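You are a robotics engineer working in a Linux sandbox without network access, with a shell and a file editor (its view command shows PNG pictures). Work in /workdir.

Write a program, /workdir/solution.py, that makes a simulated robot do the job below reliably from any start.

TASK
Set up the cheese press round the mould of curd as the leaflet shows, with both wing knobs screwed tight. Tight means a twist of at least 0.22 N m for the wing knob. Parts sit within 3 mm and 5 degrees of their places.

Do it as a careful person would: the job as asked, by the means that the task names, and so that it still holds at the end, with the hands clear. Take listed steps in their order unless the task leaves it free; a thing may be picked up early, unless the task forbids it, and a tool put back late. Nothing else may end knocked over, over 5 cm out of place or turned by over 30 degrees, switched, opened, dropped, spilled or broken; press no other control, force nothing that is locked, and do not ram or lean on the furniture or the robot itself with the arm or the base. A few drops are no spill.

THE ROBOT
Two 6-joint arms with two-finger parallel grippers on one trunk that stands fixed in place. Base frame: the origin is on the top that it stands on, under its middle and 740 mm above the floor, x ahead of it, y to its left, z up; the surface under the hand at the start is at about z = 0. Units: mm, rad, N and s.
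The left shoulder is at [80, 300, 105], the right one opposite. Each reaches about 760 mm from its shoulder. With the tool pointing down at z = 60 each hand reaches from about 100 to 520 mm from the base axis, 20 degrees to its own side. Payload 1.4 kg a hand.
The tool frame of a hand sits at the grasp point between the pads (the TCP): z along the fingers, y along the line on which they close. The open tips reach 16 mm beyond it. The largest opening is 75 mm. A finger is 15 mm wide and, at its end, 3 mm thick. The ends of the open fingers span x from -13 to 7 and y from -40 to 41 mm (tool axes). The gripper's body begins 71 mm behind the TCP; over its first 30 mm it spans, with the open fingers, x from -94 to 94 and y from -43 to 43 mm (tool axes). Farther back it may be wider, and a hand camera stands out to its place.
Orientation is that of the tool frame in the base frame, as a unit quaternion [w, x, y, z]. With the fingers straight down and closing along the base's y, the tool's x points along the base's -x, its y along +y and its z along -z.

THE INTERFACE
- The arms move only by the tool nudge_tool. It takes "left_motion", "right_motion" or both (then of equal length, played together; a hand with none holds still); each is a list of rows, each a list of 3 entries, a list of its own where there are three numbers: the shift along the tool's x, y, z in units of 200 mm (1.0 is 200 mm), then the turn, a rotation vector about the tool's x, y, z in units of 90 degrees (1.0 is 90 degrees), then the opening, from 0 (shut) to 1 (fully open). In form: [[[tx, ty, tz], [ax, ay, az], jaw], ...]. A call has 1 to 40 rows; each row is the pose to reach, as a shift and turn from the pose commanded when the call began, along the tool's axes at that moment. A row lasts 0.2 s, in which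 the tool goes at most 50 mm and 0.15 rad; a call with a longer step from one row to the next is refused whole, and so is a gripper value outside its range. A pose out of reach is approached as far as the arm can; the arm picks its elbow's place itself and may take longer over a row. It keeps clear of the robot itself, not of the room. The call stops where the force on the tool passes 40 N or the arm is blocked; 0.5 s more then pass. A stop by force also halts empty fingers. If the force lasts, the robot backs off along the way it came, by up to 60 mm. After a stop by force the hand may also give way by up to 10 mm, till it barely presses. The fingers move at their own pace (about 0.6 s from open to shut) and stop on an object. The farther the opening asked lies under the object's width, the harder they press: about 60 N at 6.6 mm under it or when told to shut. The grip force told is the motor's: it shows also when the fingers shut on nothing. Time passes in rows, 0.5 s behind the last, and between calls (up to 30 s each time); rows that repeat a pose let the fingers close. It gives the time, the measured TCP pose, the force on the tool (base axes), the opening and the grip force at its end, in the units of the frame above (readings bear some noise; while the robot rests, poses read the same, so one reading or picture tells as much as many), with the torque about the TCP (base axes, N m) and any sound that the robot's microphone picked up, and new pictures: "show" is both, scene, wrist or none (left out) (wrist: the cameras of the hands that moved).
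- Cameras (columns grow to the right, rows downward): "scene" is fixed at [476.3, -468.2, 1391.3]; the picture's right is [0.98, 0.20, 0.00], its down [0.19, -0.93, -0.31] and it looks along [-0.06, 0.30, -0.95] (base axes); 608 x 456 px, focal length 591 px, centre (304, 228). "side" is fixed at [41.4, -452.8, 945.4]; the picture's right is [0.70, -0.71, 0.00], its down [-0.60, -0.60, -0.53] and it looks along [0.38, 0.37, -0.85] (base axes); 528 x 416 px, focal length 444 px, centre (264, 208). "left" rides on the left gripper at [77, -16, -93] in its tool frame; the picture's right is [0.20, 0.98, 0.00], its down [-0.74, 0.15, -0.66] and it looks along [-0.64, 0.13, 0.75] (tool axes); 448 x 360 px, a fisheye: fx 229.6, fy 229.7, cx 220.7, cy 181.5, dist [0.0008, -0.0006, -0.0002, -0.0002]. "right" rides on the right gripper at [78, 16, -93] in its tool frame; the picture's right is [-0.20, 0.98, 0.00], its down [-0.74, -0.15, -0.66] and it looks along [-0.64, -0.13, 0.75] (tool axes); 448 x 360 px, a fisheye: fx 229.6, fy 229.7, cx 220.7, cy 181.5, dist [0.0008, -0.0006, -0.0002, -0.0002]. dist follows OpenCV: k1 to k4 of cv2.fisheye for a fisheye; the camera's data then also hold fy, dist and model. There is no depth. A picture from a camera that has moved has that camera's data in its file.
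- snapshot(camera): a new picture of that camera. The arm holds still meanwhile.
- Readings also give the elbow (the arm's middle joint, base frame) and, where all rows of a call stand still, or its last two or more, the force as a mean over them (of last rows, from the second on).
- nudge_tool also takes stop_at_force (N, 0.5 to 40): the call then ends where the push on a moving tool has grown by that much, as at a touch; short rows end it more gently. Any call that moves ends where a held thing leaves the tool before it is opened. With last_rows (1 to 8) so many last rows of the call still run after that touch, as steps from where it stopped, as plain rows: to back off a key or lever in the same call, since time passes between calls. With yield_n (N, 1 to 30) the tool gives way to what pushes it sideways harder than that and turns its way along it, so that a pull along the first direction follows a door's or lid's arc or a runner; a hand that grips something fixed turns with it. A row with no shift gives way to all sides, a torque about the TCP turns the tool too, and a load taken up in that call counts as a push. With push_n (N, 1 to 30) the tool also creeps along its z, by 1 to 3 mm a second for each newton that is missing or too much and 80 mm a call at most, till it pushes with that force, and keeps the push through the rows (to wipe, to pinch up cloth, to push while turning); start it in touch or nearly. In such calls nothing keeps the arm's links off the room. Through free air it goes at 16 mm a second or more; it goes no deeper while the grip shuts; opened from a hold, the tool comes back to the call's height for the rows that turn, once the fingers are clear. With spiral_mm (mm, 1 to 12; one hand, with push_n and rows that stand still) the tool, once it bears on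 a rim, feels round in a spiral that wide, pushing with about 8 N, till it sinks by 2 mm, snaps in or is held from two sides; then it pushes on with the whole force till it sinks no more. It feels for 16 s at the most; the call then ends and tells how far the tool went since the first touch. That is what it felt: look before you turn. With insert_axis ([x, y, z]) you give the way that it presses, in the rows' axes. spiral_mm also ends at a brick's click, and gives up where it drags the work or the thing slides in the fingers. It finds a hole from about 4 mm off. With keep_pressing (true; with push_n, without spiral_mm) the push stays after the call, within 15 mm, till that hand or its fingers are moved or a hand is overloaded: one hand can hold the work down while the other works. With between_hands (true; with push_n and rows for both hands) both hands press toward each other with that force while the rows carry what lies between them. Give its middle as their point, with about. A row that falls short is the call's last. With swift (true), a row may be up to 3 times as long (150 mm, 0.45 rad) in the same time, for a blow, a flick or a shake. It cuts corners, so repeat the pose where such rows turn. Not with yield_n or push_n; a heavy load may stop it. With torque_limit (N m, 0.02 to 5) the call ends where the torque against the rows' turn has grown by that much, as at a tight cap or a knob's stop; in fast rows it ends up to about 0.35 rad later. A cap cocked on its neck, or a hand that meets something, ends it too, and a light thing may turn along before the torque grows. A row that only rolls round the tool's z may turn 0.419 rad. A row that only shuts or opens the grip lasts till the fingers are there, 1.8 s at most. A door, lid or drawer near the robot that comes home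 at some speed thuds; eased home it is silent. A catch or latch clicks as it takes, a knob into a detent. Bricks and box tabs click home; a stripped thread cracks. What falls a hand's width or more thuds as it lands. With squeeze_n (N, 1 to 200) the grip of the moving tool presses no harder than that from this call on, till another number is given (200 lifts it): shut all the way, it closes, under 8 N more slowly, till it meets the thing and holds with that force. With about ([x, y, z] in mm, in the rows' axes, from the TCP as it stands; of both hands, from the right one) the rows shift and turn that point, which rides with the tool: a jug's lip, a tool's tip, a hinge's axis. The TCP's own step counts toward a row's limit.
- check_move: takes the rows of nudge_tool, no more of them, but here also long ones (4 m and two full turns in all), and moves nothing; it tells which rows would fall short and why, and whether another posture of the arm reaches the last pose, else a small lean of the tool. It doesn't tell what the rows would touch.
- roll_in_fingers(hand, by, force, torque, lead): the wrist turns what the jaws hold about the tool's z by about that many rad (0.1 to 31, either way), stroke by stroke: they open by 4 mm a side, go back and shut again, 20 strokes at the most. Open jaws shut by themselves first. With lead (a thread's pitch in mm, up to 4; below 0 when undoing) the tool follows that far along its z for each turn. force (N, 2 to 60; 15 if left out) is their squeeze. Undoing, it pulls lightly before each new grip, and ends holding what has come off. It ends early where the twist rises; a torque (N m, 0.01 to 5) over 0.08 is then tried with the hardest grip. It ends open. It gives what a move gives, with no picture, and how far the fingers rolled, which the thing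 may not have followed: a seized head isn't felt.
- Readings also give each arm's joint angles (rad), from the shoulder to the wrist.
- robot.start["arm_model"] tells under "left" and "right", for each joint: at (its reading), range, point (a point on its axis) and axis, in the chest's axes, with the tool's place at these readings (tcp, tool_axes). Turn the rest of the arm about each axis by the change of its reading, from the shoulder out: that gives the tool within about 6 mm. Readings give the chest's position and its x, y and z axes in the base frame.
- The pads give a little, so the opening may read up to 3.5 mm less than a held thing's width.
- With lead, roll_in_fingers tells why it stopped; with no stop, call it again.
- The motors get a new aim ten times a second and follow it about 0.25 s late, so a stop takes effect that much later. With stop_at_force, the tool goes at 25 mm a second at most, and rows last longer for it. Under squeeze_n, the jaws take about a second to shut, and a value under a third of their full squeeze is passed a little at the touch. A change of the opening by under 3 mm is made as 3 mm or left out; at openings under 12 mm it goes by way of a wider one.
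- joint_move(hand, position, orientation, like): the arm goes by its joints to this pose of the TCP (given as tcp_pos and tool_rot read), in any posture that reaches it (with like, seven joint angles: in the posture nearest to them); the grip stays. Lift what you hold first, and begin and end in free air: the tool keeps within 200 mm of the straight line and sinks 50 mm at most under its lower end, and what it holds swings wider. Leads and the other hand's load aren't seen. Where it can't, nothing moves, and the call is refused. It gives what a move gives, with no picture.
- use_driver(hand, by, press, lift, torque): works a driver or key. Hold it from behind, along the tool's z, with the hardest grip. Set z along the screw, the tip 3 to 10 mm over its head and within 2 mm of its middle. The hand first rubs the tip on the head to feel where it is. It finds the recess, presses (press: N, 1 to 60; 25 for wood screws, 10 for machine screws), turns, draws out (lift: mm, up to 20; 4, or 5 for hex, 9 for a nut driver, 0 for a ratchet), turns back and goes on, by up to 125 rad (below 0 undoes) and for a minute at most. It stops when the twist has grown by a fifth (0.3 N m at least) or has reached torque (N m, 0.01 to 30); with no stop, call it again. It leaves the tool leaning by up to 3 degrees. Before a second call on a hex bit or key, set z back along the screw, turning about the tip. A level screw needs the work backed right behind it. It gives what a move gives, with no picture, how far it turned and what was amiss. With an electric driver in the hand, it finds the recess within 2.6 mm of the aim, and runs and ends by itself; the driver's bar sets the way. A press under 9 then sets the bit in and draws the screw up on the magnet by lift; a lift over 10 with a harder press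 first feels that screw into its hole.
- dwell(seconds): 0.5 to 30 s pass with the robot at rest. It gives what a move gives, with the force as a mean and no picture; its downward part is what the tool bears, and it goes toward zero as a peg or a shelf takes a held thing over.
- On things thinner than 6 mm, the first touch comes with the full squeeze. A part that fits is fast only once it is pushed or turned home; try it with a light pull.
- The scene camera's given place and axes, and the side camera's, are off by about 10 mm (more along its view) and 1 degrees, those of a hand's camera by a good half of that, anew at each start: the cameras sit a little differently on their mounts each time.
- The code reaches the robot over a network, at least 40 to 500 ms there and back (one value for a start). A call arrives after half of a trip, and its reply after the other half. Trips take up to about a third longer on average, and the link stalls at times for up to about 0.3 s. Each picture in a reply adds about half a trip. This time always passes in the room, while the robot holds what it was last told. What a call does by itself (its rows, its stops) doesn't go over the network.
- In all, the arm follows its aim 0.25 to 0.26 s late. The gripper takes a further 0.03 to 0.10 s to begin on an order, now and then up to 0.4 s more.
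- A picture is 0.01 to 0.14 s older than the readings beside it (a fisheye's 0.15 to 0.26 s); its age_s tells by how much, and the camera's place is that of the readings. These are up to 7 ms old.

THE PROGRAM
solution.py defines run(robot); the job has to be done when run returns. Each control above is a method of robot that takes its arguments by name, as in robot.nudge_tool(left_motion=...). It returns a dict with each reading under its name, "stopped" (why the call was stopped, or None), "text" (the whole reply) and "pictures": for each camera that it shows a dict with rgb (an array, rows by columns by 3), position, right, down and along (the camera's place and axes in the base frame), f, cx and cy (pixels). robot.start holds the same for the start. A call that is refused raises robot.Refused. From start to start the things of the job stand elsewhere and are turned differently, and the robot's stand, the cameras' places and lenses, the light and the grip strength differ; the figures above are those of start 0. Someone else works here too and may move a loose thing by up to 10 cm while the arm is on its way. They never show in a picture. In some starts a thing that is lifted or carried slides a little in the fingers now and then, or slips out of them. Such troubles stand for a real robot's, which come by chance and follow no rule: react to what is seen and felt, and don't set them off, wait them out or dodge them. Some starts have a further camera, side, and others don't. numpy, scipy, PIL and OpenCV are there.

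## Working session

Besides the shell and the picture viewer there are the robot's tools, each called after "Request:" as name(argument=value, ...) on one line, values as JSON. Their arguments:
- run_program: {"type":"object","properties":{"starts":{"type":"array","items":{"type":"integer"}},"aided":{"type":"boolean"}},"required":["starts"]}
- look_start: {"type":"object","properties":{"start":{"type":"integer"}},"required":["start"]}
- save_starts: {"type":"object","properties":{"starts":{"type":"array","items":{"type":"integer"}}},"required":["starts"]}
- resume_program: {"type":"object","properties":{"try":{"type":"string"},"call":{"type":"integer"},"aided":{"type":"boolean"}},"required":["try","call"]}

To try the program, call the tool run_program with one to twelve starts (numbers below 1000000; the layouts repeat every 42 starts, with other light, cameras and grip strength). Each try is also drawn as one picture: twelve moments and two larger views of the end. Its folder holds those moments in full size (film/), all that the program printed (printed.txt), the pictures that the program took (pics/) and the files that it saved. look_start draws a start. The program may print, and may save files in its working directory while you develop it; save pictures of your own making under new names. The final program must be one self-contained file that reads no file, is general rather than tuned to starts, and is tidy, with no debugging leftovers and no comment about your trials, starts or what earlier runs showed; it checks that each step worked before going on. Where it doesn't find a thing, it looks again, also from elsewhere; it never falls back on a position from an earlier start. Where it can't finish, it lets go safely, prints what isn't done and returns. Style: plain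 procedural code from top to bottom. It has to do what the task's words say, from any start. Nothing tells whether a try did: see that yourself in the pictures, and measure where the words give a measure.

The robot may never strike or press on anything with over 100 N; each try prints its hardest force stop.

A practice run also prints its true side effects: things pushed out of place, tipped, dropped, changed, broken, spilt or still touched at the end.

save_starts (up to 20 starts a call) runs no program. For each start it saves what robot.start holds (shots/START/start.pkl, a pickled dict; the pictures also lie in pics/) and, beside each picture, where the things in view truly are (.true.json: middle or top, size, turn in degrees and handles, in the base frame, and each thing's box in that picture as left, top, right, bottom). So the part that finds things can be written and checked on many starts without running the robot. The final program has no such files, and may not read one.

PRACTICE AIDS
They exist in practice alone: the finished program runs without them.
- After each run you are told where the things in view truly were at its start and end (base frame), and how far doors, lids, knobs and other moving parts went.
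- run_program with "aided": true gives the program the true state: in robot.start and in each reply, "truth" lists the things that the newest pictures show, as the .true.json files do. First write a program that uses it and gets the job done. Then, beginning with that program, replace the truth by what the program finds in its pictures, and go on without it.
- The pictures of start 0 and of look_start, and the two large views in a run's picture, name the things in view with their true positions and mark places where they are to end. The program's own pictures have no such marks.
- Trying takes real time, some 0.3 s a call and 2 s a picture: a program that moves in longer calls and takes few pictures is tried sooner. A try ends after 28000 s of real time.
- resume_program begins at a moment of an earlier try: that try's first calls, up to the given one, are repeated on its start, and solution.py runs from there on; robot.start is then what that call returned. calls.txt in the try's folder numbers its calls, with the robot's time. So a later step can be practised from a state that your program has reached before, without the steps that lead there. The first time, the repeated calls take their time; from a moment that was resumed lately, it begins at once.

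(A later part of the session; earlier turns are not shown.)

View /workdir/v/a.png

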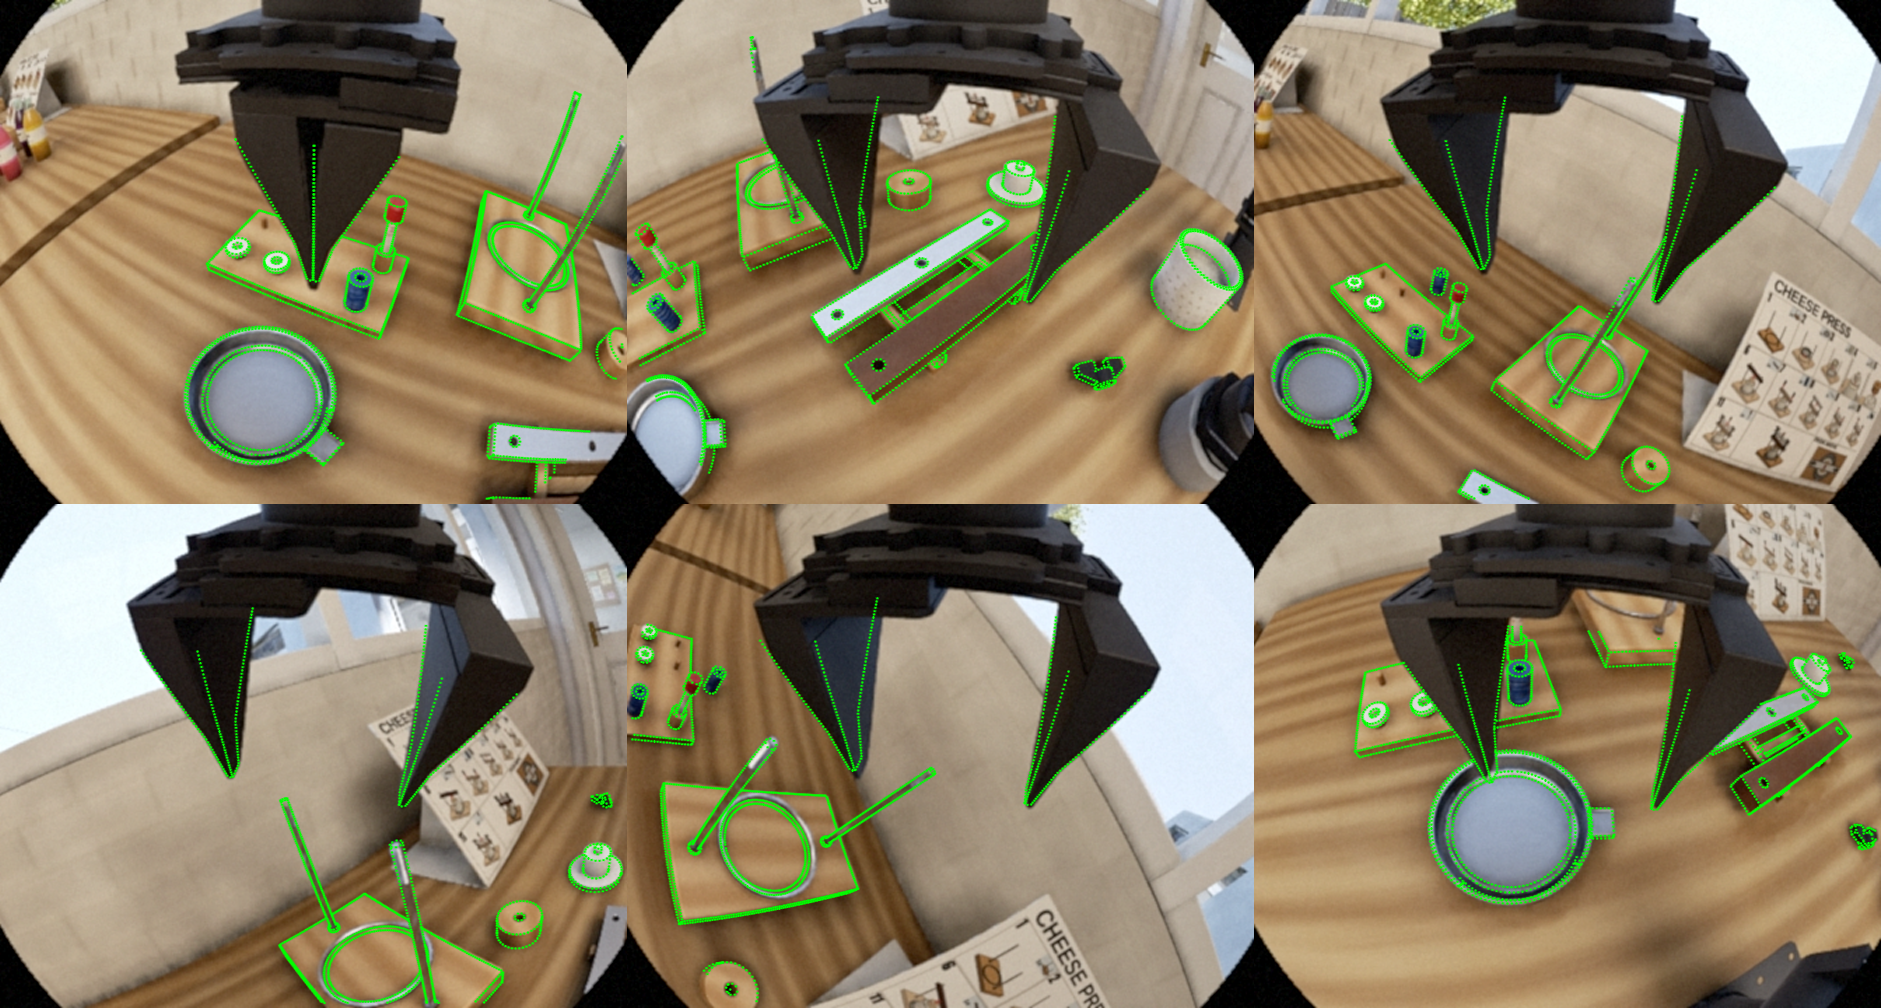

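```bash
cd /workdir && ls -la . src v | head -120
```

```text
.:
total 68
drwxr-xr-x  8 agent agent 4096 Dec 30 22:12 .
drwxr-xr-x 22 root  root  4096 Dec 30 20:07 ..
-rw-r--r--  1 agent agent 2508 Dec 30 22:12 dev.py
-rw-r--r--  1 agent agent 1187 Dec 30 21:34 kin0.py
-rw-r--r--  1 agent agent  784 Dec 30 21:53 mont.py
drwxr-xr-x  2 agent agent 4096 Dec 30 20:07 pics
drwxr-xr-x 13 agent agent 4096 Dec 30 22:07 runs
drwxr-xr-x 45 agent agent 4096 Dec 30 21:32 shots
-rw-r--r--  1 agent agent 7684 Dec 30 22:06 solution.py
drwxr-xr-x  2 agent agent 4096 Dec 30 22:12 src
drwxr-xr-x  3 agent agent 4096 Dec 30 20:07 start0
-rw-r--r--  1 agent agent  650 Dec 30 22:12 t1.py
-rw-r--r--  1 agent agent  442 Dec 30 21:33 truth.py
-rw-r--r--  1 agent agent  264 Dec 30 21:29 up.py
drwxr-xr-x  2 agent agent 4096 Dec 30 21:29 v

src:
total 76
drwxr-xr-x 2 agent agent  4096 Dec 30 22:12 .
drwxr-xr-x 8 agent agent  4096 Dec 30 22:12 ..
-rw-r--r-- 1 agent agent  5236 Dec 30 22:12 a_math.py
-rw-r--r-- 1 agent agent  4733 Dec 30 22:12 b_shapes.py
-rw-r--r-- 1 agent agent  3698 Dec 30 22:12 c_models.py
-rw-r--r-- 1 agent agent 14556 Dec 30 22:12 d_vision.py
-rw-r--r-- 1 agent agent  3548 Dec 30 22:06 dev0.py
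-rw-r--r-- 1 agent agent  1070 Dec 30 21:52 e1.py
-rw-r--r-- 1 agent agent  2509 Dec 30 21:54 e2.py
-rw-r--r-- 1 agent agent  1769 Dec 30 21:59 e3.py
-rw-r--r-- 1 agent agent  1843 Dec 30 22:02 e4.py
-rw-r--r-- 1 agent agent  1621 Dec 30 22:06 e5.py
-rw-r--r-- 1 agent agent  1142 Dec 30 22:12 e_hand.py
-rw-r--r-- 1 agent agent  2515 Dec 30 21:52 k.py

v:
total 7100
drwxr-xr-x 2 agent agent    4096 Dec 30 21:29 .
drwxr-xr-x 8 agent agent    4096 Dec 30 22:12 ..
-rw-r--r-- 1 agent agent 2867223 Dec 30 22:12 a.png
-rw-r--r-- 1 agent agent 1669086 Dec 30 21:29 b.png
-rw-r--r-- 1 agent agent 2717279 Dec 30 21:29 c.png
```

```bash
cd /workdir && cat src/a_math.py src/b_shapes.py src/c_models.py
```

```text
"""Sets up the cheese press: dish, mould, follower, block, wooden bar, springs, metal bar, washers, knobs and pin.

Every part has a small solid model. One Kalman filter holds the poses of the parts, the cameras and both hands, and is
corrected by fitting the models' edges to the pictures. The same models serve to choose grasps and collision-free paths.
Lengths are in mm and angles in rad.
"""
from types import SimpleNamespace as Record

import cv2
import numpy as np
from scipy.spatial import ConvexHull
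from scipy.spatial.transform import Rotation

cv2.setNumThreads(1)
DEG = np.pi / 180
UP = np.array([0.0, 0.0, 1.0])


# ---------------------------------------------------------------- poses

def rot(vector):
    return cv2.Rodrigues(np.asarray(vector, float))[0]


def rotvec(R):
    return Rotation.from_matrix(R).as_rotvec()


def rx(angle):
    return rot([angle, 0, 0])


def ry(angle):
    return rot([0, angle, 0])


def rz(angle):
    return rot([0, 0, angle])


def pose(R=None, p=(0, 0, 0)):
    T = np.eye(4)
    if R is not None:
        T[:3, :3] = R
    T[:3, 3] = p
    return T


def shift(x, y, z):
    return pose(p=(x, y, z))


def inv(T):
    return pose(T[:3, :3].T, -T[:3, :3].T @ T[:3, 3])


def apply(T, points):
    return points @ T[:3, :3].T + T[:3, 3]


def norm(vectors):
    return np.sqrt((np.asarray(vectors) ** 2).sum(-1))


def unit(vectors):
    vectors = np.asarray(vectors, float)
    return vectors / np.maximum(norm(vectors), 1e-9)[..., None]


def wrap(angle, period=2 * np.pi):
    return (angle + period / 2) % period - period / 2


def heading(vector):
    return np.arctan2(vector[1], vector[0])


def angle_between(a, b):
    return np.arccos(np.clip(unit(a) @ unit(b), -1, 1))


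def turn_onto(a, b):
    """The smallest rotation that takes direction a to direction b."""
    return rot(unit(np.cross(a, b)) * angle_between(a, b))


def blend(A, B, t):
    return pose(A[:3, :3] @ rot(t * rotvec(A[:3, :3].T @ B[:3, :3])), A[:3, 3] + t * (B[:3, 3] - A[:3, 3]))


# ---------------------------------------------------------------- arm kinematics

SIDE = {"left": 1.0, "right": -1.0}
OTHER = {"left": "right", "right": "left"}
JOINT_LOW = np.array([-2.583, -1.535, 0.035, -1.535, 0.035, -2.059])
JOINT_HIGH = np.array([3.019, 2.059, 3.054, 1.535, 3.106, 2.059])
UPPER_ARM, FOREARM, FOREARM_BEND, WRIST = 264.0, np.hypot(245.0, 60.0), np.arctan2(60.0, 245.0), 74.0
WRIST_TO_TCP = np.array([44.0, 0.0, 166.4])
DOWN = np.diag([-1.0, 1.0, -1.0])


def arm_foot(hand):
    return np.array([60.0, 300.0 * SIDE[hand], 0.0])


def arm_points(hand, q):
    """Shoulder, elbow, first and second wrist joint, and the tool pose, for joint angles of shape (..., 6)."""
    s, q = SIDE[hand], np.moveaxis(np.asarray(q, float), -1, 0)[..., None]
    out = np.cos(q[0]) * [1, 0, 0] - s * np.sin(q[0]) * [0, 1, 0]
    side = np.cross(UP, out)
    pitch, lean, roll = q[1] + q[2] + q[3], s * (q[4] - np.pi / 2), s * q[5]
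    along = [out * np.sin(a) + UP * np.cos(a) for a in (q[1], q[1] + q[2] - FOREARM_BEND, pitch)]
    shoulder = arm_foot(hand) + 20 * out + 105 * UP
    elbow = shoulder + UPPER_ARM * along[0]
    knuckle = elbow + FOREARM * along[1]
    wrist = knuckle + WRIST * along[2]
    z = along[2] * np.cos(lean) + side * np.sin(lean)
    x0 = np.cross(side, along[2])
    x = x0 * np.cos(roll) - np.cross(z, x0) * np.sin(roll)
    T = np.zeros(z.shape[:-1] + (4, 4))
    T[..., :3, :3] = np.stack([x, np.cross(z, x), z], -1)
    T[..., :3, 3], T[..., 3, 3] = wrist + T[..., :3, :3] @ WRIST_TO_TCP, 1
    return shoulder, elbow, knuckle, wrist, T


def fk(hand, q):
    return arm_points(hand, q)[-1]


def ik(hand, T):
    """Joint angles for tool poses of shape (..., 4, 4); NaN where the arm is too short."""
    s, R = SIDE[hand], T[..., :3, :3]
    w = T[..., :3, 3] - R @ WRIST_TO_TCP - arm_foot(hand) - 105 * UP
    yaw = np.arctan2(w[..., 1], w[..., 0])
    c, n = np.cos(yaw)[..., None], np.sin(yaw)[..., None]
    out, side, up = c * R[..., 0, :] + n * R[..., 1, :], c * R[..., 1, :] - n * R[..., 0, :], R[..., 2, :]
    lean = np.arcsin(np.clip(side[..., 2], -1, 1))
    pitch = np.pi - np.arctan2(out[..., 2], -up[..., 2])
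    roll = np.arctan2(-side[..., 0], side[..., 1])
    r = np.hypot(w[..., 0], w[..., 1]) - 20 - WRIST * np.sin(pitch)
    z = w[..., 2] - WRIST * np.cos(pitch)
    with np.errstate(invalid="ignore"):
        bend = np.arccos((r * r + z * z - UPPER_ARM ** 2 - FOREARM ** 2) / (2 * UPPER_ARM * FOREARM))
    q1 = np.arctan2(r, z) - np.arctan2(FOREARM * np.sin(bend), UPPER_ARM + FOREARM * np.cos(bend))
    q2 = bend + FOREARM_BEND
    return np.stack([-s * yaw, q1, q2, pitch - q1 - q2, np.pi / 2 + s * lean, s * roll], -1)


def joint_room(q):
    """How far the nearest joint is from its end; a nearly straight elbow counts as an end."""
    room = np.minimum(np.minimum(q - JOINT_LOW, JOINT_HIGH - q).min(-1), 0.5 * (q[..., 2] - FOREARM_BEND - 0.2))
    return np.nan_to_num(room, nan=-1.0)


def arm_jacobian(hand, q):
    """Shift and turn of the tool, in its own axes, for each joint."""
    steps = inv(fk(hand, q)) @ fk(hand, q + 1e-4 * np.eye(6))
    return np.vstack([steps[:, :3, 3].T, steps[:, 2, 1], steps[:, 0, 2], steps[:, 1, 0]]) / 1e-4


# ---------------------------------------------------------------- solid models
# A piece is a pair: its solids, and its edges as rows of (point, direction, radius, weight). An edge with a radius is the
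# outline of a round wire about that point, and so depends on where the camera is.

EDGE_STEP = 1.5


def edge_rows(points, directions, radius=0.0, weight=1.0):
    n = len(points)
    return np.column_stack([points, unit(np.broadcast_to(directions, (n, 3))), np.broadcast_to(radius, n), np.full(n, weight)])


def line(a, b, radius=(0.0, 0.0), weight=1.0):
    a, b = np.asarray(a, float), np.asarray(b, float)
    n = max(1, int(norm(b - a) / EDGE_STEP))
    t = (np.arange(n) + 0.5) / n
    return edge_rows(a + t[:, None] * (b - a), b - a, radius[0] + t * (radius[1] - radius[0]), weight)


def circle(r, z, x=0.0, y=0.0, radius=0.0, weight=1.0):
    a = np.linspace(0, 2 * np.pi, max(12, int(2 * np.pi * r / EDGE_STEP)), endpoint=False)
    points = np.column_stack([x + r * np.cos(a), y + r * np.sin(a), np.full(len(a), z)])
    return edge_rows(points, np.column_stack([-np.sin(a), np.cos(a), 0 * a]), radius, weight)


def drawn(*edges):
    return [], list(edges)


def hoop(r, z, thickness, weight=1.0):
    return drawn(circle(r, z, radius=thickness / 2, weight=weight), circle(r, z, radius=-thickness / 2, weight=weight))


def tube(r, z0, z1, bore=0.0, x=0.0, y=0.0, top=None, weights=(1.0, 1.0, 1.0)):
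    """An upright cylinder, cone or pipe; the weights are those of its foot, its sides and its top."""
    top = r if top is None else top
    edges = [circle(r, z0, x, y, weight=weights[0]), circle(top, z1, x, y, weight=weights[2])]
    edges += [line((x, y, z0), (x, y, z1), (s * r, s * top), weights[1]) for s in (-1, 1)]
    if bore:
        edges += [circle(bore, z0, x, y, weight=weights[0]), circle(bore + top - r, z1, x, y, weight=weights[2])]
    solid = Record(planes=None, x=x, y=y, r=min(r, top), wide=max(r, top), bore=bore, z0=z0, z1=z1,
                   corners=np.vstack([edges[0][::4, :3], edges[1][::4, :3]]))
    return [solid], edges


def hull(corners, weight=1.0):
    corners = np.array(corners, float)
    h = ConvexHull(corners)
    planes = h.equations[np.unique(h.equations.round(3), axis=0, return_index=True)[1]]
    edges = [line(*corners[np.delete(h.simplices[i], k)], weight=weight)
             for i, near in enumerate(h.neighbors) for k, j in enumerate(near)
             if i < j and h.equations[i, :3] @ h.equations[j, :3] < 0.97]
    return [Record(planes=planes, corners=corners)], edges


def box(xs, ys, zs, weight=1.0):
    return hull([(x, y, z) for x in xs for y in ys for z in zs], weight)


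def model(*pieces):
    solids = [solid for piece in pieces for solid in piece[0]]
    edges = np.vstack([edge for piece in pieces for edge in piece[1]])
    corners = np.vstack([solid.corners for solid in solids])
    middle = (corners.min(0) + corners.max(0)) / 2
    return Record(solids=solids, edges=edges[edges[:, 7] > 0], corners=corners, middle=middle,
                  radius=norm(corners - middle).max() + 1)


def solid_distance(solid, p):
    """Distance from points to a solid, below zero inside; somewhat too small off a hull's corners."""
    if solid.planes is not None:
        return (p @ solid.planes[:, :3].T + solid.planes[:, 3]).max(-1)
    r = np.hypot(p[..., 0] - solid.x, p[..., 1] - solid.y)
    radial = np.maximum(r - solid.wide, solid.bore - r) if solid.bore else r - solid.wide
    axial = np.maximum(solid.z0 - p[..., 2], p[..., 2] - solid.z1)
    return np.hypot(np.maximum(radial, 0), np.maximum(axial, 0)) + np.minimum(np.maximum(radial, axial), 0)


def length_inside(solid, eye, points):
    """How far each line of sight from the eye to the points runs inside a solid."""
    ray = points - eye + 1e-7
    if solid.planes is not None:
        rate = ray @ solid.planes[:, :3].T
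        t = -(solid.planes[:, :3] @ eye + solid.planes[:, 3]) / (rate + 1e-12)
        enter, leave = np.where(rate < 0, t, 0).max(1), np.where(rate >= 0, t, 1).min(1)
        return np.maximum(np.minimum(leave, 1) - np.maximum(enter, 0), 0) * norm(ray)
    ta, tb = (solid.z0 - eye[2]) / ray[:, 2], (solid.z1 - eye[2]) / ray[:, 2]
    enter, leave = np.maximum(np.minimum(ta, tb), 0), np.minimum(np.maximum(ta, tb), 1)
    off = eye[:2] - (solid.x, solid.y)
    a = (ray[:, :2] ** 2).sum(1)
    nearest = -(ray[:, :2] @ off) / a
    total = 0
    for r, sign in ((solid.r - 0.3, 1), (solid.bore + 0.3, -1))[:2 if solid.bore else 1]:
        half = np.sqrt(np.maximum(nearest ** 2 - (off @ off - r * r) / a, 0))
        total = total + sign * np.maximum(np.minimum(leave, nearest + half) - np.maximum(enter, nearest - half), 0)
    return total * norm(ray)


D = dict(bh=22.0, ringR=59.0, ringz=24.0, ringt=5.0, rodx=95.0, rodr=4.0, colr=7.0, colz=27.0, bx=125.0, by=75.0, rodtop=224.0,
         dishb=55.0, disht=60.0, dishh=21.0, dishw=2.0, iringR=48.0, iringz=4.0, iringt=4.0, spw=11.0, spz=15.0,
         mr=45.0, mh=72.0, mw=3.0, curd=50.0, fr=41.0, fh=6.0, fbr=20.0, fbh=36.0, fpr=5.0, fph=45.0,
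         kr=28.0, kh=26.0, kb=6.0, wx=115.0, wy=16.0, wh=19.0, whole=5.0, mx=115.0, my=14.0, mz=10.0, mhole=5.0, mmid=6.0, holex=95.0,
         sr=11.0, sh=38.0, sb=5.0, war=13.0, wah=5.0, wab=5.0, pr=4.5, phr=9.0, phz=66.0, ph=86.0,
         hubr=9.5, hubh=13.0, hubb=4.0, wt=4.0, w0=7.0, w1=24.0, wz0=3.0, wz1=13.0, wz2=24.0, wz3=22.0,
         pbh=10.0, sockr=10.0, sockx=75.0, socky=28.0, restx=50.0, resty=50.0, restw=5.0, resth=14.0, restc=5.0,
         f_tx0=1.0, f_tx1=-7.0, f_ty=2.5, f_tz=16.0, f_kx0=0.0, f_kx1=-14.0, f_ky=7.5, f_kz=-6.0, f_bx0=0.0, f_bx1=-55.0, f_by=24.5, f_bz=-50.0)


def build_models(D):
    d = Record(**D)
    rods = [piece for x in (-d.rodx, d.rodx) for piece in (tube(d.rodr, d.bh, d.rodtop, x=x, weights=(0, 1, 1)), tube(d.colr, d.bh, d.colz, x=x, weights=(.5, .5, .5)))]
    wing = [(d.w0, d.wz0), (d.w0, d.wz2), (d.w1, d.wz3), (d.w1, d.wz1), (d.w0 + 2, d.wz0)]
    M = dict(
        base=model(box((-d.bx, d.bx), (-d.by, d.by), (0, d.bh), 0.6), hoop(d.ringR, d.ringz, d.ringt), *rods),
        dish=model(tube(d.dishb, 0, d.dishh, d.dishb - d.dishw, top=d.disht), tube(d.dishb - 1, 0, 2, weights=(0, 0, 0)), hoop(d.iringR, d.iringz, d.iringt, 0.5),
                   box((-d.spw, d.spw), (-76, -59), (d.spz, d.dishh))),
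        mould=model(tube(d.mr, 0, d.mh, d.mr - d.mw), tube(d.mr - d.mw, 0, d.curd, weights=(0, 0, 0.3))),
        follower=model(tube(d.fr, 0, d.fh), tube(d.fbr, d.fh, d.fbh), tube(d.fpr, d.fbh, d.fph, weights=(.5, .5, .5))),
        block=model(tube(d.kr, 0, d.kh, d.kb)),
        wooden_bar=model(box((-d.wx, d.wx), (-d.wy, d.wy), (0, d.wh)), drawn(*[circle(d.whole, z, x) for x in (-d.holex, d.holex) for z in (0, d.wh)])),
        metal_bar=model(box((-d.mx, d.mx), (-d.my, d.my), (0, d.mz)), drawn(*[circle(r, z, x) for x, r in ((-d.holex, d.mhole), (0, d.mmid), (d.holex, d.mhole)) for z in (0, d.mz)])),
        spring=model(tube(d.sr, 0, d.sh, d.sb)),
        washer=model(tube(d.war, 0, d.wah, d.wab)),
        pin=model(tube(d.pr, 0, d.phz), tube(d.phr, d.phz, d.ph)),
        knob=model(tube(d.hubr, 0, d.hubh, d.hubb), *[hull([(s * x, y, z) for x, z in wing for y in (-d.wt, d.wt)]) for s in (-1, 1)]),
        board=model(box((-100, 100), (-55, 55), (0, d.pbh)), tube(d.sockr, d.pbh, 35, 5.5, d.sockx, d.socky)),
        rest=model(*[box((x - d.restw, x + d.restw), (-d.resty, d.resty), (0, d.resth)) for x in (-d.restx, d.restx)], box((-d.restx, d.restx), (-d.restc, d.restc), (0, d.resth))),
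    )
    for s, name in ((1, "finger_a"), (-1, "finger_b")):
        tip = [(x, s * y, d.f_tz) for x in (d.f_tx0, d.f_tx1) for y in (0, d.f_ty)]
        knee = [(x, s * y, d.f_kz) for x in (d.f_kx0, d.f_kx1) for y in (0, d.f_ky)]
        root = [(x, s * y, d.f_bz) for x in (d.f_bx0, d.f_bx1) for y in (0, d.f_by)]
        top = [(x, s * y, -72) for x in (d.f_bx0 + 2, -92) for y in (0, d.f_by + 1)]
        a, b = hull(tip + knee), hull(knee + root)
        for piece in (a, b):
            piece[1][:] = [e for e in piece[1] if abs(e[0, 5]) > 0.3 or e[0, 2] > 15]
        M[name] = model(a, b, hull(root + top, 0))
    M["palm"] = model(box((-94, 3), (-50, 50), (-100, -66), 0), tube(34, -180, -100, x=-44, weights=(0, 0, 0)), hull([(x + dx, y, z) for x, z in ((-15, -105), (70, -100)) for dx in (-4, 4) for y in (-4, 4)] + [(0, 0, -110)], 0))
    return M


MODELS = build_models(D)
```

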